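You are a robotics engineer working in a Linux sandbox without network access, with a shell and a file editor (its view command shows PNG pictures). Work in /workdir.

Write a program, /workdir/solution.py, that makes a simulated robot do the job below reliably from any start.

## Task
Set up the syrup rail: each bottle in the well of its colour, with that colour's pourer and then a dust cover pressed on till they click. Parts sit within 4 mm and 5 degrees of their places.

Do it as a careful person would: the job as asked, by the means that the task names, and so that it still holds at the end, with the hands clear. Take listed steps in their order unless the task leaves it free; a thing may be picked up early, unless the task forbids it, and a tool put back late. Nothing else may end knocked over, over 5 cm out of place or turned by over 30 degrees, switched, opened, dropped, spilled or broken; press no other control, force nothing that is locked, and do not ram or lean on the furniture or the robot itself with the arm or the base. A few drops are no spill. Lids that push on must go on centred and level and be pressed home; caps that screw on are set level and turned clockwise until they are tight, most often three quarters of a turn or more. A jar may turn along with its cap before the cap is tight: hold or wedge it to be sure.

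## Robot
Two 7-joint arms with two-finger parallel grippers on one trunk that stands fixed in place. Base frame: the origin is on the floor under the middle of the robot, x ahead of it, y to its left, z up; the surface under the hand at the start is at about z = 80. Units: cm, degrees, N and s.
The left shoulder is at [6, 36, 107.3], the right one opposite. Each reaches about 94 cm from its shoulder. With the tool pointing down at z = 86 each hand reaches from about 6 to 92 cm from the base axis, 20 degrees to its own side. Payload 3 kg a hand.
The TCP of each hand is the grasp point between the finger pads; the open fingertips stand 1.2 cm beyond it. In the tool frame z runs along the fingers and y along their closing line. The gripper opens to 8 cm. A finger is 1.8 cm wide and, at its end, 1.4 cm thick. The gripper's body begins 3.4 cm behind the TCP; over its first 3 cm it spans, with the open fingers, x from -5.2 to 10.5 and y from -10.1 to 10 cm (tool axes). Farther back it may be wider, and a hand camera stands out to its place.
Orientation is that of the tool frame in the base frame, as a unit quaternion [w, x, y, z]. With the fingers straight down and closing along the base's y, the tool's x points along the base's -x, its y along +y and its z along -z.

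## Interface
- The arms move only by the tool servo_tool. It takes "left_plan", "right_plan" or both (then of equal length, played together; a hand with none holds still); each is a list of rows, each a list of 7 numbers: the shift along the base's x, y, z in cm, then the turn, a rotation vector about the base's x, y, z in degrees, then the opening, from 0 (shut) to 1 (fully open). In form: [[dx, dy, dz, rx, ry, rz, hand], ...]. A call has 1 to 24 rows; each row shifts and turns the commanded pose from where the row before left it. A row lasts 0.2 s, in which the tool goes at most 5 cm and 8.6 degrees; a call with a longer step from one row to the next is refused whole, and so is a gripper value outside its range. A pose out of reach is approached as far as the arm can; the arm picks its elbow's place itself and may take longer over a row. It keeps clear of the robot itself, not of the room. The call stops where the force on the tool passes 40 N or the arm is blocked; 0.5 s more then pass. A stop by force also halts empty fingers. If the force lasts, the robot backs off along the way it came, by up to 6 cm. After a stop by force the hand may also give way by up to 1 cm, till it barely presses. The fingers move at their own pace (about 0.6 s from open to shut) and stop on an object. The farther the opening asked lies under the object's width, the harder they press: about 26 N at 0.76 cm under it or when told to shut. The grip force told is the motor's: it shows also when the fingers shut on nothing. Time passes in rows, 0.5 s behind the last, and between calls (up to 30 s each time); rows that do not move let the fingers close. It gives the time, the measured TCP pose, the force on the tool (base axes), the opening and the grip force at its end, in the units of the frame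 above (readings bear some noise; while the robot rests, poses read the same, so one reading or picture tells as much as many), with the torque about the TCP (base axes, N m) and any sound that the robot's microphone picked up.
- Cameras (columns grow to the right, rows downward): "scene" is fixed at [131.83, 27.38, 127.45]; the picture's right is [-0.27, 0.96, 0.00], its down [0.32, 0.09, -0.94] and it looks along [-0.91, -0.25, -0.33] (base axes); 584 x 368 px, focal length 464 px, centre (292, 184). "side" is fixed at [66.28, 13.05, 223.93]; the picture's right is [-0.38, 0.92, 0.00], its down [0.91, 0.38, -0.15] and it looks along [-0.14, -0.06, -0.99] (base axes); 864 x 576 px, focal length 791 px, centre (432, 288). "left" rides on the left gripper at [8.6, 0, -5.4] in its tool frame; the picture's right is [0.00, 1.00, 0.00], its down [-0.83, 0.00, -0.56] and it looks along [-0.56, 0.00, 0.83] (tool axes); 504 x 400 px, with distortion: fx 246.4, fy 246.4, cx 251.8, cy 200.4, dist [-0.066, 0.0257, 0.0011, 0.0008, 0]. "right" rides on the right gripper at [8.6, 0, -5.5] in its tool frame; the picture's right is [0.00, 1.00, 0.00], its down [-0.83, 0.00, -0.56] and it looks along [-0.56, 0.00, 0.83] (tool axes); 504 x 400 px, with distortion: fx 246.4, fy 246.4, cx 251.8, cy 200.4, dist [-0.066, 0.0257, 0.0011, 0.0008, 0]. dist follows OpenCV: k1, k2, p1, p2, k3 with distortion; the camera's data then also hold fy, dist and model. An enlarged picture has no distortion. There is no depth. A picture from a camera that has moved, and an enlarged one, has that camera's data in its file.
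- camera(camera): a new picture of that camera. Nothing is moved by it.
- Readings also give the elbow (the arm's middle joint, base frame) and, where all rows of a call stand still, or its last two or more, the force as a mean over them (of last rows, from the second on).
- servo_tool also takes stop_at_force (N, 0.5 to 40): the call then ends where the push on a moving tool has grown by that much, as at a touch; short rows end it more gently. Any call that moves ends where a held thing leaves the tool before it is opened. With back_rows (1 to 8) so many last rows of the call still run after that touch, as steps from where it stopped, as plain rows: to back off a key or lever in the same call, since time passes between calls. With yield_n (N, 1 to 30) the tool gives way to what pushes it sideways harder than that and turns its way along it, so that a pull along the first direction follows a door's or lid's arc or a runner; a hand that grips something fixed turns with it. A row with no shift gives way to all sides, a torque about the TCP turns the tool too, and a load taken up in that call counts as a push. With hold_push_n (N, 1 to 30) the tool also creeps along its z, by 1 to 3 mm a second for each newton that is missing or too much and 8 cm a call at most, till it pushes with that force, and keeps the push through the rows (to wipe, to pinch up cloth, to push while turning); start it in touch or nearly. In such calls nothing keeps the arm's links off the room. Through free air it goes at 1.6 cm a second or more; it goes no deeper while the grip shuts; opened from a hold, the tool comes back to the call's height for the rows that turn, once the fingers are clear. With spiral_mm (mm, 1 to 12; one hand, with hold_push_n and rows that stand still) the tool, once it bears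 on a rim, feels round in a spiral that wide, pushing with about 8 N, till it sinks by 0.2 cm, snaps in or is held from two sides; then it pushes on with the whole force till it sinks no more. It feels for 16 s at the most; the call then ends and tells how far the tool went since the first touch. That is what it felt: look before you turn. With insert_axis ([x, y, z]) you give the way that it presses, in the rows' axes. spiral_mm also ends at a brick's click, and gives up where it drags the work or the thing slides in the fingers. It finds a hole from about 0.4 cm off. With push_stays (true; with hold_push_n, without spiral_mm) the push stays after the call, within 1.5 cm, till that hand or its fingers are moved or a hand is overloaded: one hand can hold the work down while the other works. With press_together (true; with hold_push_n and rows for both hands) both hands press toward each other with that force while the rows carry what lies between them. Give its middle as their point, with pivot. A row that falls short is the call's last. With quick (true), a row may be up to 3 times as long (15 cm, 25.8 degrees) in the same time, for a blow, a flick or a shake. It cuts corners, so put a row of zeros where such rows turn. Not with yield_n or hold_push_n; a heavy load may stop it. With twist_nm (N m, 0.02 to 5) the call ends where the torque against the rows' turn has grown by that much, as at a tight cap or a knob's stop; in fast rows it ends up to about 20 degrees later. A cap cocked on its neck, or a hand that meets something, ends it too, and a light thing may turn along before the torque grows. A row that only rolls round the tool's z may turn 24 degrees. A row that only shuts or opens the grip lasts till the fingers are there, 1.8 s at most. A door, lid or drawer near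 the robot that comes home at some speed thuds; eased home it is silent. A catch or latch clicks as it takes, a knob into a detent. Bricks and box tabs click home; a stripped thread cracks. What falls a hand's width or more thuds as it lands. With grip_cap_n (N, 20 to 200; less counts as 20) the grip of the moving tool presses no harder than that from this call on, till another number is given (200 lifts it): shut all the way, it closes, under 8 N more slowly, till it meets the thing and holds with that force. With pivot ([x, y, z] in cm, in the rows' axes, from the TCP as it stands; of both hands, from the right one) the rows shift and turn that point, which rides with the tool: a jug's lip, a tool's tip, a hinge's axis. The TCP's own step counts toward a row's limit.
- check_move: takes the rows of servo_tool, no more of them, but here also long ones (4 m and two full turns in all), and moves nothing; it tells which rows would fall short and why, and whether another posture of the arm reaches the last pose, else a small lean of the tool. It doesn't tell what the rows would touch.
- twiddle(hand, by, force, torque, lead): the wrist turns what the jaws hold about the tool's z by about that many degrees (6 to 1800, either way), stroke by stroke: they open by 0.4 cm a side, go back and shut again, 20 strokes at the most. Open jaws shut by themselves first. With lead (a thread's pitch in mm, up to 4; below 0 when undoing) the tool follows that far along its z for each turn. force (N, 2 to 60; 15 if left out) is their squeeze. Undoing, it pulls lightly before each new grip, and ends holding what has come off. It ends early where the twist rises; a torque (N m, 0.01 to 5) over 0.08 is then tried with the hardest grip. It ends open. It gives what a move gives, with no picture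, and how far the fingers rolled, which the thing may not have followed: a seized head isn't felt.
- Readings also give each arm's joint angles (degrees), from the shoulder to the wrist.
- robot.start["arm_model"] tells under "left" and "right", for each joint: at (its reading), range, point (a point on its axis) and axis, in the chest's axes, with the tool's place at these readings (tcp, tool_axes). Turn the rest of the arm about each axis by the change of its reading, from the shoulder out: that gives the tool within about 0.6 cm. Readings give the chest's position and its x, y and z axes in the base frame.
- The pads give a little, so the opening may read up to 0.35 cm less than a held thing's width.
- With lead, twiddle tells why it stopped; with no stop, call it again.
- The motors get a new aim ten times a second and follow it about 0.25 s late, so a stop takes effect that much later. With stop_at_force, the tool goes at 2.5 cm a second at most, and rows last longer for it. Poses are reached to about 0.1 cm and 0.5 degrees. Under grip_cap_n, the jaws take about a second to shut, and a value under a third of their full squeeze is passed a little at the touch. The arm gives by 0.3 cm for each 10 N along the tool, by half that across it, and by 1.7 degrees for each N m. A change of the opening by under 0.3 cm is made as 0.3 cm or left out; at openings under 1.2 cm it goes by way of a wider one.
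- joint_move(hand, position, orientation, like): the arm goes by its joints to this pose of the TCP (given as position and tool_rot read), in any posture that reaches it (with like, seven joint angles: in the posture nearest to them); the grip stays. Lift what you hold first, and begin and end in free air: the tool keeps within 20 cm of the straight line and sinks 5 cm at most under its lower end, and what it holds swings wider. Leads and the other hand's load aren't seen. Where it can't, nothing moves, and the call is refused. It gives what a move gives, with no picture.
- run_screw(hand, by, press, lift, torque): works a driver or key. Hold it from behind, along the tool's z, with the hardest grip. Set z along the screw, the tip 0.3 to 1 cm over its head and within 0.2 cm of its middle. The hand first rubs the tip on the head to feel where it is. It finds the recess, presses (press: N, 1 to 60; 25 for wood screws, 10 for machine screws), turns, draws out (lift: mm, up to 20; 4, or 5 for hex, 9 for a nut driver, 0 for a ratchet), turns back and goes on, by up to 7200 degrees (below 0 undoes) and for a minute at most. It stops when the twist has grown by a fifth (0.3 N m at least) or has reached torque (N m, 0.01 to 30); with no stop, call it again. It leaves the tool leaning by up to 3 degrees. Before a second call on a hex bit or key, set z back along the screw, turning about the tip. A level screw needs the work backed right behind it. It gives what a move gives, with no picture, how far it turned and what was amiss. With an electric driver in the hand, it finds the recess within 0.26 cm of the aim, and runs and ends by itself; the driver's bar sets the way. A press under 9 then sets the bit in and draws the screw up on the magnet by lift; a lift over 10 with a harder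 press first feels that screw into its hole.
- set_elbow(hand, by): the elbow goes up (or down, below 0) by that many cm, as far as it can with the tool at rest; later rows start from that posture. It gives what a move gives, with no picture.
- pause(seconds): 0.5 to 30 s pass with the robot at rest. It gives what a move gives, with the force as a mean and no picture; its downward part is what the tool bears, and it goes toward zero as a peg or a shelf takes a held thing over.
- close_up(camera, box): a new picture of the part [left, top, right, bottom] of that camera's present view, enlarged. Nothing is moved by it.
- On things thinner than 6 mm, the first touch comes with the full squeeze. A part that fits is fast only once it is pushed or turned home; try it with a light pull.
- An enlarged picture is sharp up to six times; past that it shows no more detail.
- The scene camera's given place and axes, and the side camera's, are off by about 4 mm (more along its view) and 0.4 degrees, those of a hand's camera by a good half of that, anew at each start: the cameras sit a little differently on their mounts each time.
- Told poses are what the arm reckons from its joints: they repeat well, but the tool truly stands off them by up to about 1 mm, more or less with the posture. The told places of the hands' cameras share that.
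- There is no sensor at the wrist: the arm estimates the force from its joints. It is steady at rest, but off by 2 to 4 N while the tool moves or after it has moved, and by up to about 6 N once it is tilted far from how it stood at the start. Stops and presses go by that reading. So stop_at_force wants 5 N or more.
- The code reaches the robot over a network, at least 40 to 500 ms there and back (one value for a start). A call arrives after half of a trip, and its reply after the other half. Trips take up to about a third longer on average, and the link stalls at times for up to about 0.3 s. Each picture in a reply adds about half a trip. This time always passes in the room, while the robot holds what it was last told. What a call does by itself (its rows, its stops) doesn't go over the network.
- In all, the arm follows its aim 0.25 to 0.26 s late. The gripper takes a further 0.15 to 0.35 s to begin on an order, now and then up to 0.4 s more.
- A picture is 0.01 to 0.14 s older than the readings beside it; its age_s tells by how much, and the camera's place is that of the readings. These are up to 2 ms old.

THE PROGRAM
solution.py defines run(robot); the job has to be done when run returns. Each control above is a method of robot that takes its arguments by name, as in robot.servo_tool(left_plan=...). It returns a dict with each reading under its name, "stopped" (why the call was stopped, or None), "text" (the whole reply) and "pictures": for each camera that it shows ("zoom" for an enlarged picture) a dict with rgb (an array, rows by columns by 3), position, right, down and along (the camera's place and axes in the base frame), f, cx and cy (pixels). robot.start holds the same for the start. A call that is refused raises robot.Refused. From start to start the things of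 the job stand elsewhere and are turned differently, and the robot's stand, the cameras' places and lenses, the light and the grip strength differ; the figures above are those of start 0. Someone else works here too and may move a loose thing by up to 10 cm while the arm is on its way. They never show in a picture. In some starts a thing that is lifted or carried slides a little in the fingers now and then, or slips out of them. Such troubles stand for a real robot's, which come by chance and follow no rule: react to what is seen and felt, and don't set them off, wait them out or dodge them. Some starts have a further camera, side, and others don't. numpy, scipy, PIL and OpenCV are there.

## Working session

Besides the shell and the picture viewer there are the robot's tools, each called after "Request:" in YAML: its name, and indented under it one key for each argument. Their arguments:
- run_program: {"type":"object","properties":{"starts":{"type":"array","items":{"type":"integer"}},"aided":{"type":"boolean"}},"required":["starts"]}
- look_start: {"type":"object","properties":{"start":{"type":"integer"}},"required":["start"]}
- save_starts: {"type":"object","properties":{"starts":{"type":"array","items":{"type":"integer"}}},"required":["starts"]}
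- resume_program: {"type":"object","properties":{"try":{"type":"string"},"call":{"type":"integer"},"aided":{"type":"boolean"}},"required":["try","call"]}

Start 0 reads:
t: 0.0
left_position: [50.5, 17.87, 112.53]
left_tool_rot: [0.0, 0.0, 1.0, 0.0]
left_ft_force: [0.0, 0.0, 0.0]
left_wrist_torque: [0.0, 0.0, 0.0]
left_finger_gap: 8.01
left_gripper_force: 0.1
left_joint angles: [14.6, -13.8, 7.0, 125.6, 1.8, 68.0, 20.7]
left_elbow: [6.22, 34.9, 139.91]
right_position: [49.31, -32.91, 114.0]
right_tool_rot: [0.0, 0.0, 1.0, 0.0]
right_ft_force: [0.0, 0.0, 0.0]
right_wrist_torque: [0.0, 0.0, 0.0]
right_finger_gap: 8.01
right_gripper_force: 0.1
right_joint angles: [-0.6, -22.3, 4.1, 131.7, 1.7, 70.6, 2.6]
right_elbow: [1.58, -35.41, 139.71]
chest position: [-0.01, 0.0, 107.29]
chest axes: [[1.0, 0.0, 0.0], [0.0, 1.0, 0.0], [0.0, 0.0, 1.0]]
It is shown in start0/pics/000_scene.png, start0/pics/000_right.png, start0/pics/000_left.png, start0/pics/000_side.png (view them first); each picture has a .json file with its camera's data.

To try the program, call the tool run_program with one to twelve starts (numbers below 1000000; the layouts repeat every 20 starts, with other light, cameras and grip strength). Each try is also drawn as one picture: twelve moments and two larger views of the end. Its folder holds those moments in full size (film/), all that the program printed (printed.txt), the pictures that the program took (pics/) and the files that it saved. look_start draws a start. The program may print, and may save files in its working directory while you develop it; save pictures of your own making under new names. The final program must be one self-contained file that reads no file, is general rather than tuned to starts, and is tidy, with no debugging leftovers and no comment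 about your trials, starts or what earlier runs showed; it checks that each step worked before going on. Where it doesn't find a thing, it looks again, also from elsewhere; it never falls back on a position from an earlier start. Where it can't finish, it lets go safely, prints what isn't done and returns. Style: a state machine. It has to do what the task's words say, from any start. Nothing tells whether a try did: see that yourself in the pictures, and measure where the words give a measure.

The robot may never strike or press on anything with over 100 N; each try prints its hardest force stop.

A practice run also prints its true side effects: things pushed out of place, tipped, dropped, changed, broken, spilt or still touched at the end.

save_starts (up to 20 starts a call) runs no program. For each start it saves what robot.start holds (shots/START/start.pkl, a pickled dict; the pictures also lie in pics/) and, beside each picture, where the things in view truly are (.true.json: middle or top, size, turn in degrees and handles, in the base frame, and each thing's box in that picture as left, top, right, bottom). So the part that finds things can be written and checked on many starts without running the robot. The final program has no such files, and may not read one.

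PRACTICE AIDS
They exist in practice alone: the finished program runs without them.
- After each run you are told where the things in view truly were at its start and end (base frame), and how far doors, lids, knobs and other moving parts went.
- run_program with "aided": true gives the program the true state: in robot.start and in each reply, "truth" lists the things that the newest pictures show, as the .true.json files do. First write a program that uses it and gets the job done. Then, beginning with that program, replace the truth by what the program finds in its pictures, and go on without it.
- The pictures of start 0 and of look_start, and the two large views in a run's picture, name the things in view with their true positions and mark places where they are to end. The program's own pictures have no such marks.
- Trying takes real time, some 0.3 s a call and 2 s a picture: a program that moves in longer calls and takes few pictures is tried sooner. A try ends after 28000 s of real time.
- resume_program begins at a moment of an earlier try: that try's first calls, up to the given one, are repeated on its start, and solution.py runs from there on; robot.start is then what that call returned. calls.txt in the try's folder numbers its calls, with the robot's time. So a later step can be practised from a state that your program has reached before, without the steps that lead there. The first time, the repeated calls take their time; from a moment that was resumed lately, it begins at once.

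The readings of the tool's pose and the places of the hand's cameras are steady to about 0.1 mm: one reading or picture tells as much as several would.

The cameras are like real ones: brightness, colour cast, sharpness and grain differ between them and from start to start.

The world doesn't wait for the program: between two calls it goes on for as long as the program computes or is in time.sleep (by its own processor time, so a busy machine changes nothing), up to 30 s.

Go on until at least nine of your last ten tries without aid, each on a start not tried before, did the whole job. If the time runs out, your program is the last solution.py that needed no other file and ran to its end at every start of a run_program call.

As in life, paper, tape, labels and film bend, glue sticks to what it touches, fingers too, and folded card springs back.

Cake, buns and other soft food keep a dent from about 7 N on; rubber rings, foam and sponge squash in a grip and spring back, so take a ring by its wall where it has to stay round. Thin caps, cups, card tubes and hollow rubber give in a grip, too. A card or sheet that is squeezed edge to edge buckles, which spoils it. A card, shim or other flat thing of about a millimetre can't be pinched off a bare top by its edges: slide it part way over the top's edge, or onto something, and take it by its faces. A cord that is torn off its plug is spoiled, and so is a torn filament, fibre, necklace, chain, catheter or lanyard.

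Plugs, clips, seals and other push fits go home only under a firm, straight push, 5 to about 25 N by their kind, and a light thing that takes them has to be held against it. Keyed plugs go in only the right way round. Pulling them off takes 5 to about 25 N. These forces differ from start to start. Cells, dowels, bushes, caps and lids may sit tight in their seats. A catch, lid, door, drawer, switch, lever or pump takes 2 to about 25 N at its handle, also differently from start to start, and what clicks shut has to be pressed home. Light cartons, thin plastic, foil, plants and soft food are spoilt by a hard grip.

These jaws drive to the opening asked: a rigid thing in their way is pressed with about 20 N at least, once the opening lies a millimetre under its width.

```bash
cd /workdir; ls -laR . | head -50; cat start0/pics/*.json; nproc; free -g; python3 -V
```

```text
.:
total 16
drwxr-xr-x  4 agent agent 4096 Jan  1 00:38 .
drwxr-xr-x 22 root  root  4096 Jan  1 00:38 ..
drwxr-xr-x  2 agent agent 4096 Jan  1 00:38 pics
drwxr-xr-x  3 agent agent 4096 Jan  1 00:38 start0

./pics:
total 8
drwxr-xr-x 2 agent agent 4096 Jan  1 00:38 .
drwxr-xr-x 4 agent agent 4096 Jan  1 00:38 ..

./start0:
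total 12
drwxr-xr-x 3 agent agent 4096 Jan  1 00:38 .
drwxr-xr-x 4 agent agent 4096 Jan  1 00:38 ..
drwxr-xr-x 2 agent agent 4096 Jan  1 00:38 pics

./start0/pics:
total 1824
drwxr-xr-x 2 agent agent   4096 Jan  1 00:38 .
drwxr-xr-x 3 agent agent   4096 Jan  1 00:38 ..
-rw-r--r-- 1 agent agent    268 Jan  1  1970 000_left.json
-rw-r--r-- 1 agent agent 312085 Jan  1  1970 000_left.png
-rw-r--r-- 1 agent agent    269 Jan  1  1970 000_right.json
-rw-r--r-- 1 agent agent 319756 Jan  1  1970 000_right.png
-rw-r--r-- 1 agent agent    197 Jan  1  1970 000_scene.json
-rw-r--r-- 1 agent agent 392575 Jan  1  1970 000_scene.png
-rw-r--r-- 1 agent agent    195 Jan  1  1970 000_side.json
-rw-r--r-- 1 agent agent 810535 Jan  1  1970 000_side.png
{"position": [41.95, 17.87, 117.98], "right": [0.0005, 1.0, 0.0], "down": [0.8266, -0.0004, 0.5627], "along": [0.5627, -0.0003, -0.8266], "f": 246.4, "cx": 251.8, "cy": 200.4, "fy": 246.4, "dist": [-0.066, 0.0257, 0.0011, 0.0008, 0], "model": "radial", "age_s": 0.053}{"position": [40.69, -32.9, 119.36], "right": [-0.0003, 1.0, 0.0006], "down": [0.827, -0.0001, 0.5623], "along": [0.5623, 0.0006, -0.827], "f": 246.4, "cx": 251.8, "cy": 200.4, "fy": 246.4, "dist": [-0.066, 0.0257, 0.0011, 0.0008, 0], "model": "radial", "age_s": 0.043}{"position": [131.83, 27.38, 127.45], "right": [-0.2683, 0.9633, 0.0], "down": [0.3202, 0.0892, -0.9431], "along": [-0.9086, -0.2531, -0.3324], "f": 464.5, "cx": 292.0, "cy": 184.0, "age_s": 0.046}{"position": [66.28, 13.05, 223.93], "right": [-0.3838, 0.9234, 0.0], "down": [0.9133, 0.3796, -0.1477], "along": [-0.1364, -0.0567, -0.989], "f": 791.3, "cx": 432.0, "cy": 288.0, "age_s": 0.027}2
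               total        used        free      shared  buff/cache   available
Mem:               3           0           3           0           0           3
Swap:              0           0           0
Python 3.13.15
```

View /workdir/start0/pics/000_scene.png

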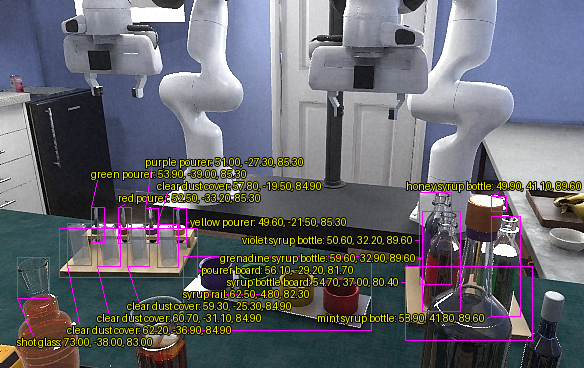

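View /workdir/start0/pics/000_side.png

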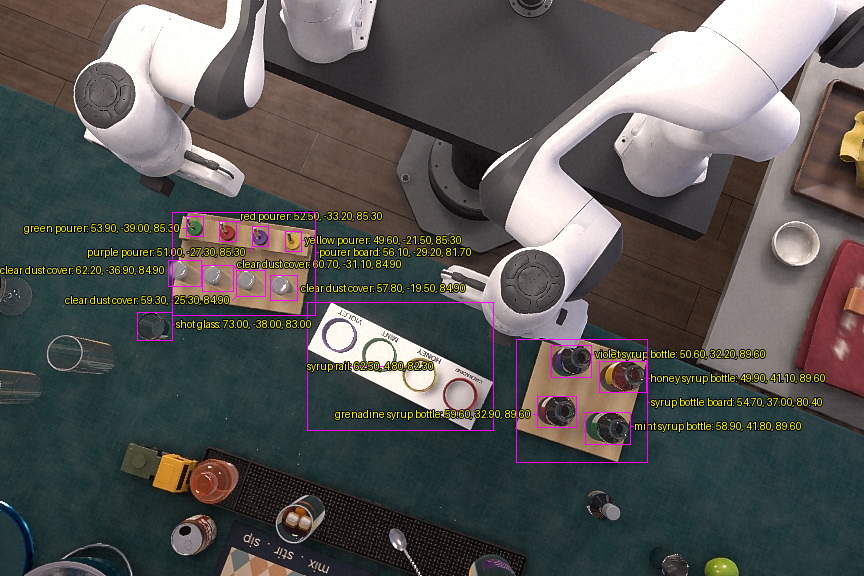

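View /workdir/start0/pics/000_left.png

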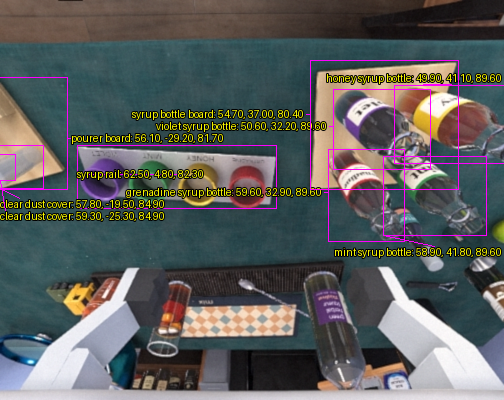

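View /workdir/start0/pics/000_right.png

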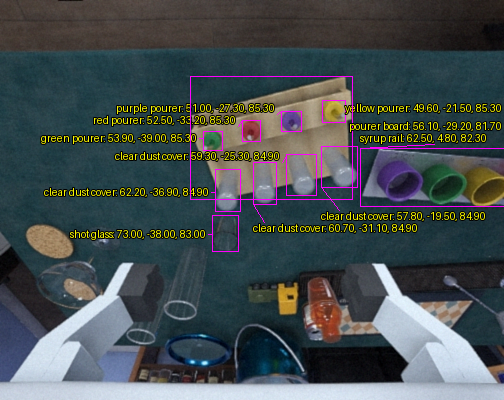

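Request:
save_starts:
  starts: [0,1,2,3,4,5,6,7,8,9,10,11,12,13,14,15,16,17,18,19]

```text
shots/0: start.pkl, pics/000_scene.true.json, pics/000_right.true.json, pics/000_left.true.json, pics/000_side.true.json
shots/1: start.pkl, pics/000_scene.true.json, pics/000_right.true.json, pics/000_left.true.json, pics/000_side.true.json
shots/2: start.pkl, pics/000_scene.true.json, pics/000_right.true.json, pics/000_left.true.json, pics/000_side.true.json
shots/3: start.pkl, pics/000_scene.true.json, pics/000_right.true.json, pics/000_left.true.json, pics/000_side.true.json
shots/4: start.pkl, pics/000_scene.true.json, pics/000_right.true.json, pics/000_left.true.json, pics/000_side.true.json
shots/5: start.pkl, pics/000_scene.true.json, pics/000_right.true.json, pics/000_left.true.json, pics/000_side.true.json
shots/6: start.pkl, pics/000_scene.true.json, pics/000_right.true.json, pics/000_left.true.json, pics/000_side.true.json
shots/7: start.pkl, pics/000_scene.true.json, pics/000_right.true.json, pics/000_left.true.json, pics/000_side.true.json
shots/8: start.pkl, pics/000_scene.true.json, pics/000_right.true.json, pics/000_left.true.json, pics/000_side.true.json
shots/9: start.pkl, pics/000_scene.true.json, pics/000_right.true.json, pics/000_left.true.json, pics/000_side.true.json
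shots/10: start.pkl, pics/000_scene.true.json, pics/000_right.true.json, pics/000_left.true.json, pics/000_side.true.json
shots/11: start.pkl, pics/000_scene.true.json, pics/000_right.true.json, pics/000_left.true.json, pics/000_side.true.json
shots/12: start.pkl, pics/000_scene.true.json, pics/000_right.true.json, pics/000_left.true.json, pics/000_side.true.json
shots/13: start.pkl, pics/000_scene.true.json, pics/000_right.true.json, pics/000_left.true.json, pics/000_side.true.json
shots/14: start.pkl, pics/000_scene.true.json, pics/000_right.true.json, pics/000_left.true.json, pics/000_side.true.json
shots/15: start.pkl, pics/000_scene.true.json, pics/000_right.true.json, pics/000_left.true.json, pics/000_side.true.json
shots/16: start.pkl, pics/000_scene.true.json, pics/000_right.true.json, pics/000_left.true.json, pics/000_side.true.json
shots/17: start.pkl, pics/000_scene.true.json, pics/000_right.true.json, pics/000_left.true.json, pics/000_side.true.json
shots/18: start.pkl, pics/000_scene.true.json, pics/000_right.true.json, pics/000_left.true.json, pics/000_side.true.json
shots/19: start.pkl, pics/000_scene.true.json, pics/000_right.true.json, pics/000_left.true.json, pics/000_side.true.json
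```

```bash
cd /workdir; ls -R shots/0 shots/1; cat shots/0/pics/000_side.true.json; echo; python3 -c "
import pickle
d=pickle.load(open('shots/0/start.pkl','rb'))
for k,v in d.items():
    if k=='pictures':
        for c,p in v.items(): print(c,{a:(b.shape if hasattr(b,'shape') else b) for a,b in p.items()})
    else: print(k,':',v)
"
```

```text
shots/0:
pics
start.pkl

shots/0/pics:
000_left.json
000_left.png
000_left.true.json
000_right.json
000_right.png
000_right.true.json
000_scene.json
000_scene.png
000_scene.true.json
000_side.json
000_side.png
000_side.true.json

shots/1:
pics
start.pkl

shots/1/pics:
000_left.json
000_left.png
000_left.true.json
000_right.json
000_right.png
000_right.true.json
000_scene.json
000_scene.png
000_scene.true.json
000_side.json
000_side.png
000_side.true.json
{"time_s": 0.0, "things": [{"name": "syrup rail", "centre": [62.5, 4.8, 82.3], "size": [33.0, 9.6, 4.6], "yaw": -94.0, "tilt": 0, "foot_top_z": [80.0, 84.6], "box": [307, 302, 493, 430]}, {"name": "grenadine syrup bottle", "centre": [59.6, 32.9, 89.6], "size": [5.0, 5.0, 17.5], "yaw": -78.0, "tilt": 0, "foot_top_z": [80.9, 98.4], "box": [537, 396, 576, 427]}, {"name": "honey syrup bottle", "centre": [49.9, 41.1, 89.6], "size": [5.0, 5.0, 17.5], "yaw": -98.0, "tilt": 0, "foot_top_z": [80.9, 98.4], "box": [599, 361, 646, 392]}, {"name": "mint syrup bottle", "centre": [58.9, 41.8, 89.6], "size": [5.0, 5.0, 17.5], "yaw": -81.0, "tilt": 0, "foot_top_z": [80.9, 98.4], "box": [585, 412, 630, 444]}, {"name": "violet syrup bottle", "centre": [50.6, 32.2, 89.6], "size": [5.0, 5.0, 17.5], "yaw": -90.0, "tilt": 0, "foot_top_z": [80.9, 98.4], "box": [551, 345, 591, 377]}, {"name": "red pourer", "centre": [52.5, -33.2, 85.3], "size": [2.7, 2.7, 7.9], "yaw": -76.0, "tilt": 0, "foot_top_z":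 [81.3, 89.2], "box": [219, 221, 236, 241]}, {"name": "clear dust cover", "centre": [57.8, -19.5, 84.9], "size": [3.4, 3.4, 8.1], "yaw": -76.0, "tilt": 0, "foot_top_z": [80.9, 89.0], "box": [270, 275, 297, 300]}, {"name": "yellow pourer", "centre": [49.6, -21.5, 85.3], "size": [2.7, 2.7, 7.9], "yaw": -76.0, "tilt": 0, "foot_top_z": [81.3, 89.2], "box": [285, 231, 301, 251]}, {"name": "clear dust cover", "centre": [59.3, -25.3, 84.9], "size": [3.4, 3.4, 8.1], "yaw": -76.0, "tilt": 0, "foot_top_z": [80.9, 89.0], "box": [236, 270, 265, 296]}, {"name": "green pourer", "centre": [53.9, -39.0, 85.3], "size": [2.7, 2.7, 7.9], "yaw": -76.0, "tilt": 0, "foot_top_z": [81.3, 89.2], "box": [186, 216, 203, 236]}, {"name": "clear dust cover", "centre": [60.7, -31.1, 84.9], "size": [3.4, 3.4, 8.1], "yaw": -76.0, "tilt": 0, "foot_top_z": [80.9, 89.0], "box": [202, 265, 233, 291]}, {"name": "purple pourer", "centre": [51.0, -27.3, 85.3], "size": [2.7, 2.7, 7.9], "yaw": -76.0, "tilt": 0, "foot_top_z": [81.3, 89.2], "box": [252, 226, 268, 246]}, {"name": "clear dust cover", "centre": [62.2, -36.9, 84.9], "size": [3.4, 3.4, 8.1], "yaw": -76.0, "tilt": 0, "foot_top_z": [80.9, 89.0], "box": [168, 260, 201, 286]}, {"name": "pourer board", "centre": [56.1, -29.2, 81.7], "size": [24.0, 16.0, 3.5], "yaw": -76.0, "tilt": 0, "foot_top_z": [80.0, 83.5], "box": [172, 212, 315, 315]}, {"name": "syrup bottle board", "centre": [54.7, 37.0, 80.4], "size": [19.0, 19.0, 0.9], "yaw": -86.0, "tilt": 0, "foot_top_z": [80.0, 80.9], "box": [516, 339, 647, 462]}, {"name": "shot glass", "centre": [73.0, -38.0, 83.0], "size": [5.0, 4.9, 6.0], "yaw": -90.0, "tilt": 0, "foot_top_z": [80.0, 86.0], "box": [137, 312, 172, 340]}]}
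stopped : None
text : t: 0.0
left_position: [50.5, 17.87, 112.53]
left_tool_rot: [0.0, 0.0, 1.0, 0.0]
left_ft_force: [0.0, 0.0, 0.0]
left_wrist_torque: [0.0, 0.0, 0.0]
left_finger_gap: 8.01
left_gripper_force: 0.1
left_joint angles: [14.6, -13.8, 7.0, 125.6, 1.8, 68.0, 20.7]
left_elbow: [6.22, 34.9, 139.91]
right_position: [49.31, -32.91, 114.0]
right_tool_rot: [0.0, 0.0, 1.0, 0.0]
right_ft_force: [0.0, 0.0, 0.0]
right_wrist_torque: [0.0, 0.0, 0.0]
right_finger_gap: 8.01
right_gripper_force: 0.1
right_joint angles: [-0.6, -22.3, 4.1, 131.7, 1.7, 70.6, 2.6]
right_elbow: [1.58, -35.41, 139.71]
chest position: [-0.01, 0.0, 107.29]
chest axes: [[1.0, 0.0, 0.0], [0.0, 1.0, 0.0], [0.0, 0.0, 1.0]]
t : 0.0
left_position : [50.5, 17.87, 112.53]
left_tool_rot : [0.0, 0.0, 1.0, 0.0]
left_ft_force : [0.0, 0.0, 0.0]
left_wrist_torque : [0.0, 0.0, 0.0]
left_finger_gap : 8.01
left_gripper_force : 0.1
left_joint angles : [14.6, -13.8, 7.0, 125.6, 1.8, 68.0, 20.7]
left_elbow : [6.22, 34.9, 139.91]
right_position : [49.31, -32.91, 114.0]
right_tool_rot : [0.0, 0.0, 1.0, 0.0]
right_ft_force : [0.0, 0.0, 0.0]
right_wrist_torque : [0.0, 0.0, 0.0]
right_finger_gap : 8.01
right_gripper_force : 0.1
right_joint angles : [-0.6, -22.3, 4.1, 131.7, 1.7, 70.6, 2.6]
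right_elbow : [1.58, -35.41, 139.71]
chest position : [-0.01, 0.0, 107.29]
chest axes : [[1.0, 0.0, 0.0], [0.0, 1.0, 0.0], [0.0, 0.0, 1.0]]
scene {'position': (3,), 'right': (3,), 'down': (3,), 'along': (3,), 'f': 464.5, 'cx': 292.0, 'cy': 184.0, 'age_s': 0.046, 'rgb': (368, 584, 3)}
right {'position': (3,), 'right': (3,), 'down': (3,), 'along': (3,), 'f': 246.4, 'cx': 251.8, 'cy': 200.4, 'fy': 246.4, 'dist': (5,), 'model': 'radial', 'age_s': 0.043, 'rgb': (400, 504, 3)}
left {'position': (3,), 'right': (3,), 'down': (3,), 'along': (3,), 'f': 246.4, 'cx': 251.8, 'cy': 200.4, 'fy': 246.4, 'dist': (5,), 'model': 'radial', 'age_s': 0.053, 'rgb': (400, 504, 3)}
side {'position': (3,), 'right': (3,), 'down': (3,), 'along': (3,), 'f': 791.3, 'cx': 432.0, 'cy': 288.0, 'age_s': 0.027, 'rgb': (576, 864, 3)}
arm_model : {'left': {'at': [14.55, -13.77, 7.03, 125.62, 1.79, 68.05, 20.71], 'range': [[-164.0, 164.0], [-99.0, 99.0], [-164.0, 164.0], [6.0, 174.0], [-164.0, 164.0], [-33.0, 179.0], [-209.0, 119.0]], 'point': [[6.0, 36.0, 0.0], [6.0, 36.0, 0.0], [-1.28, 37.89, 30.69], [6.16, 34.91, 32.64], [42.27, 20.98, 25.95], [42.27, 20.98, 25.95], [50.5, 17.87, 15.25]], 'axis': [[0.0, 0.0, -1.0], [0.2513, 0.9679, 0.0], [0.2305, -0.0598, -0.9712], [0.3645, 0.9307, 0.0292], [-0.8676, 0.3281, 0.3736], [0.3538, 0.9353, 0.0002], [-0.0003, -0.0001, 1.0]], 'slides': [False, False, False, False, False, False, False], 'tcp': [50.51, 17.87, 5.25], 'tool_axes': [[-1.0, 0.0002, -0.0003], [0.0002, 1.0, 0.0001], [0.0003, 0.0001, -1.0]]}, 'right': {'at': [-0.61, -22.34, 4.1, 131.66, 1.68, 70.64, 2.59], 'range': [[-164.0, 164.0], [-99.0, 99.0], [-164.0, 164.0], [6.0, 174.0], [-164.0, 164.0], [-33.0, 179.0], [-209.0, 119.0]], 'point': [[6.0, -36.0, 0.0], [6.0, -36.0, 0.0], [-6.01, -35.87, 29.23], [1.61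, -35.36, 32.36], [40.52, -33.33, 27.4], [40.52, -33.33, 27.4], [49.31, -32.92, 16.7]], 'axis': [[0.0, 0.0, 1.0], [0.0106, 0.9999, 0.0], [-0.3801, 0.004, 0.925], [-0.0556, 0.9981, -0.0272], [0.9424, 0.0434, -0.3316], [-0.0458, 0.999, 0.0006], [-0.0001, 0.0006, -1.0]], 'slides': [False, False, False, False, False, False, False], 'tcp': [49.31, -32.92, 6.7], 'tool_axes': [[-1.0, -0.0006, 0.0001], [-0.0006, 1.0, 0.0006], [-0.0001, 0.0006, -1.0]]}}
```

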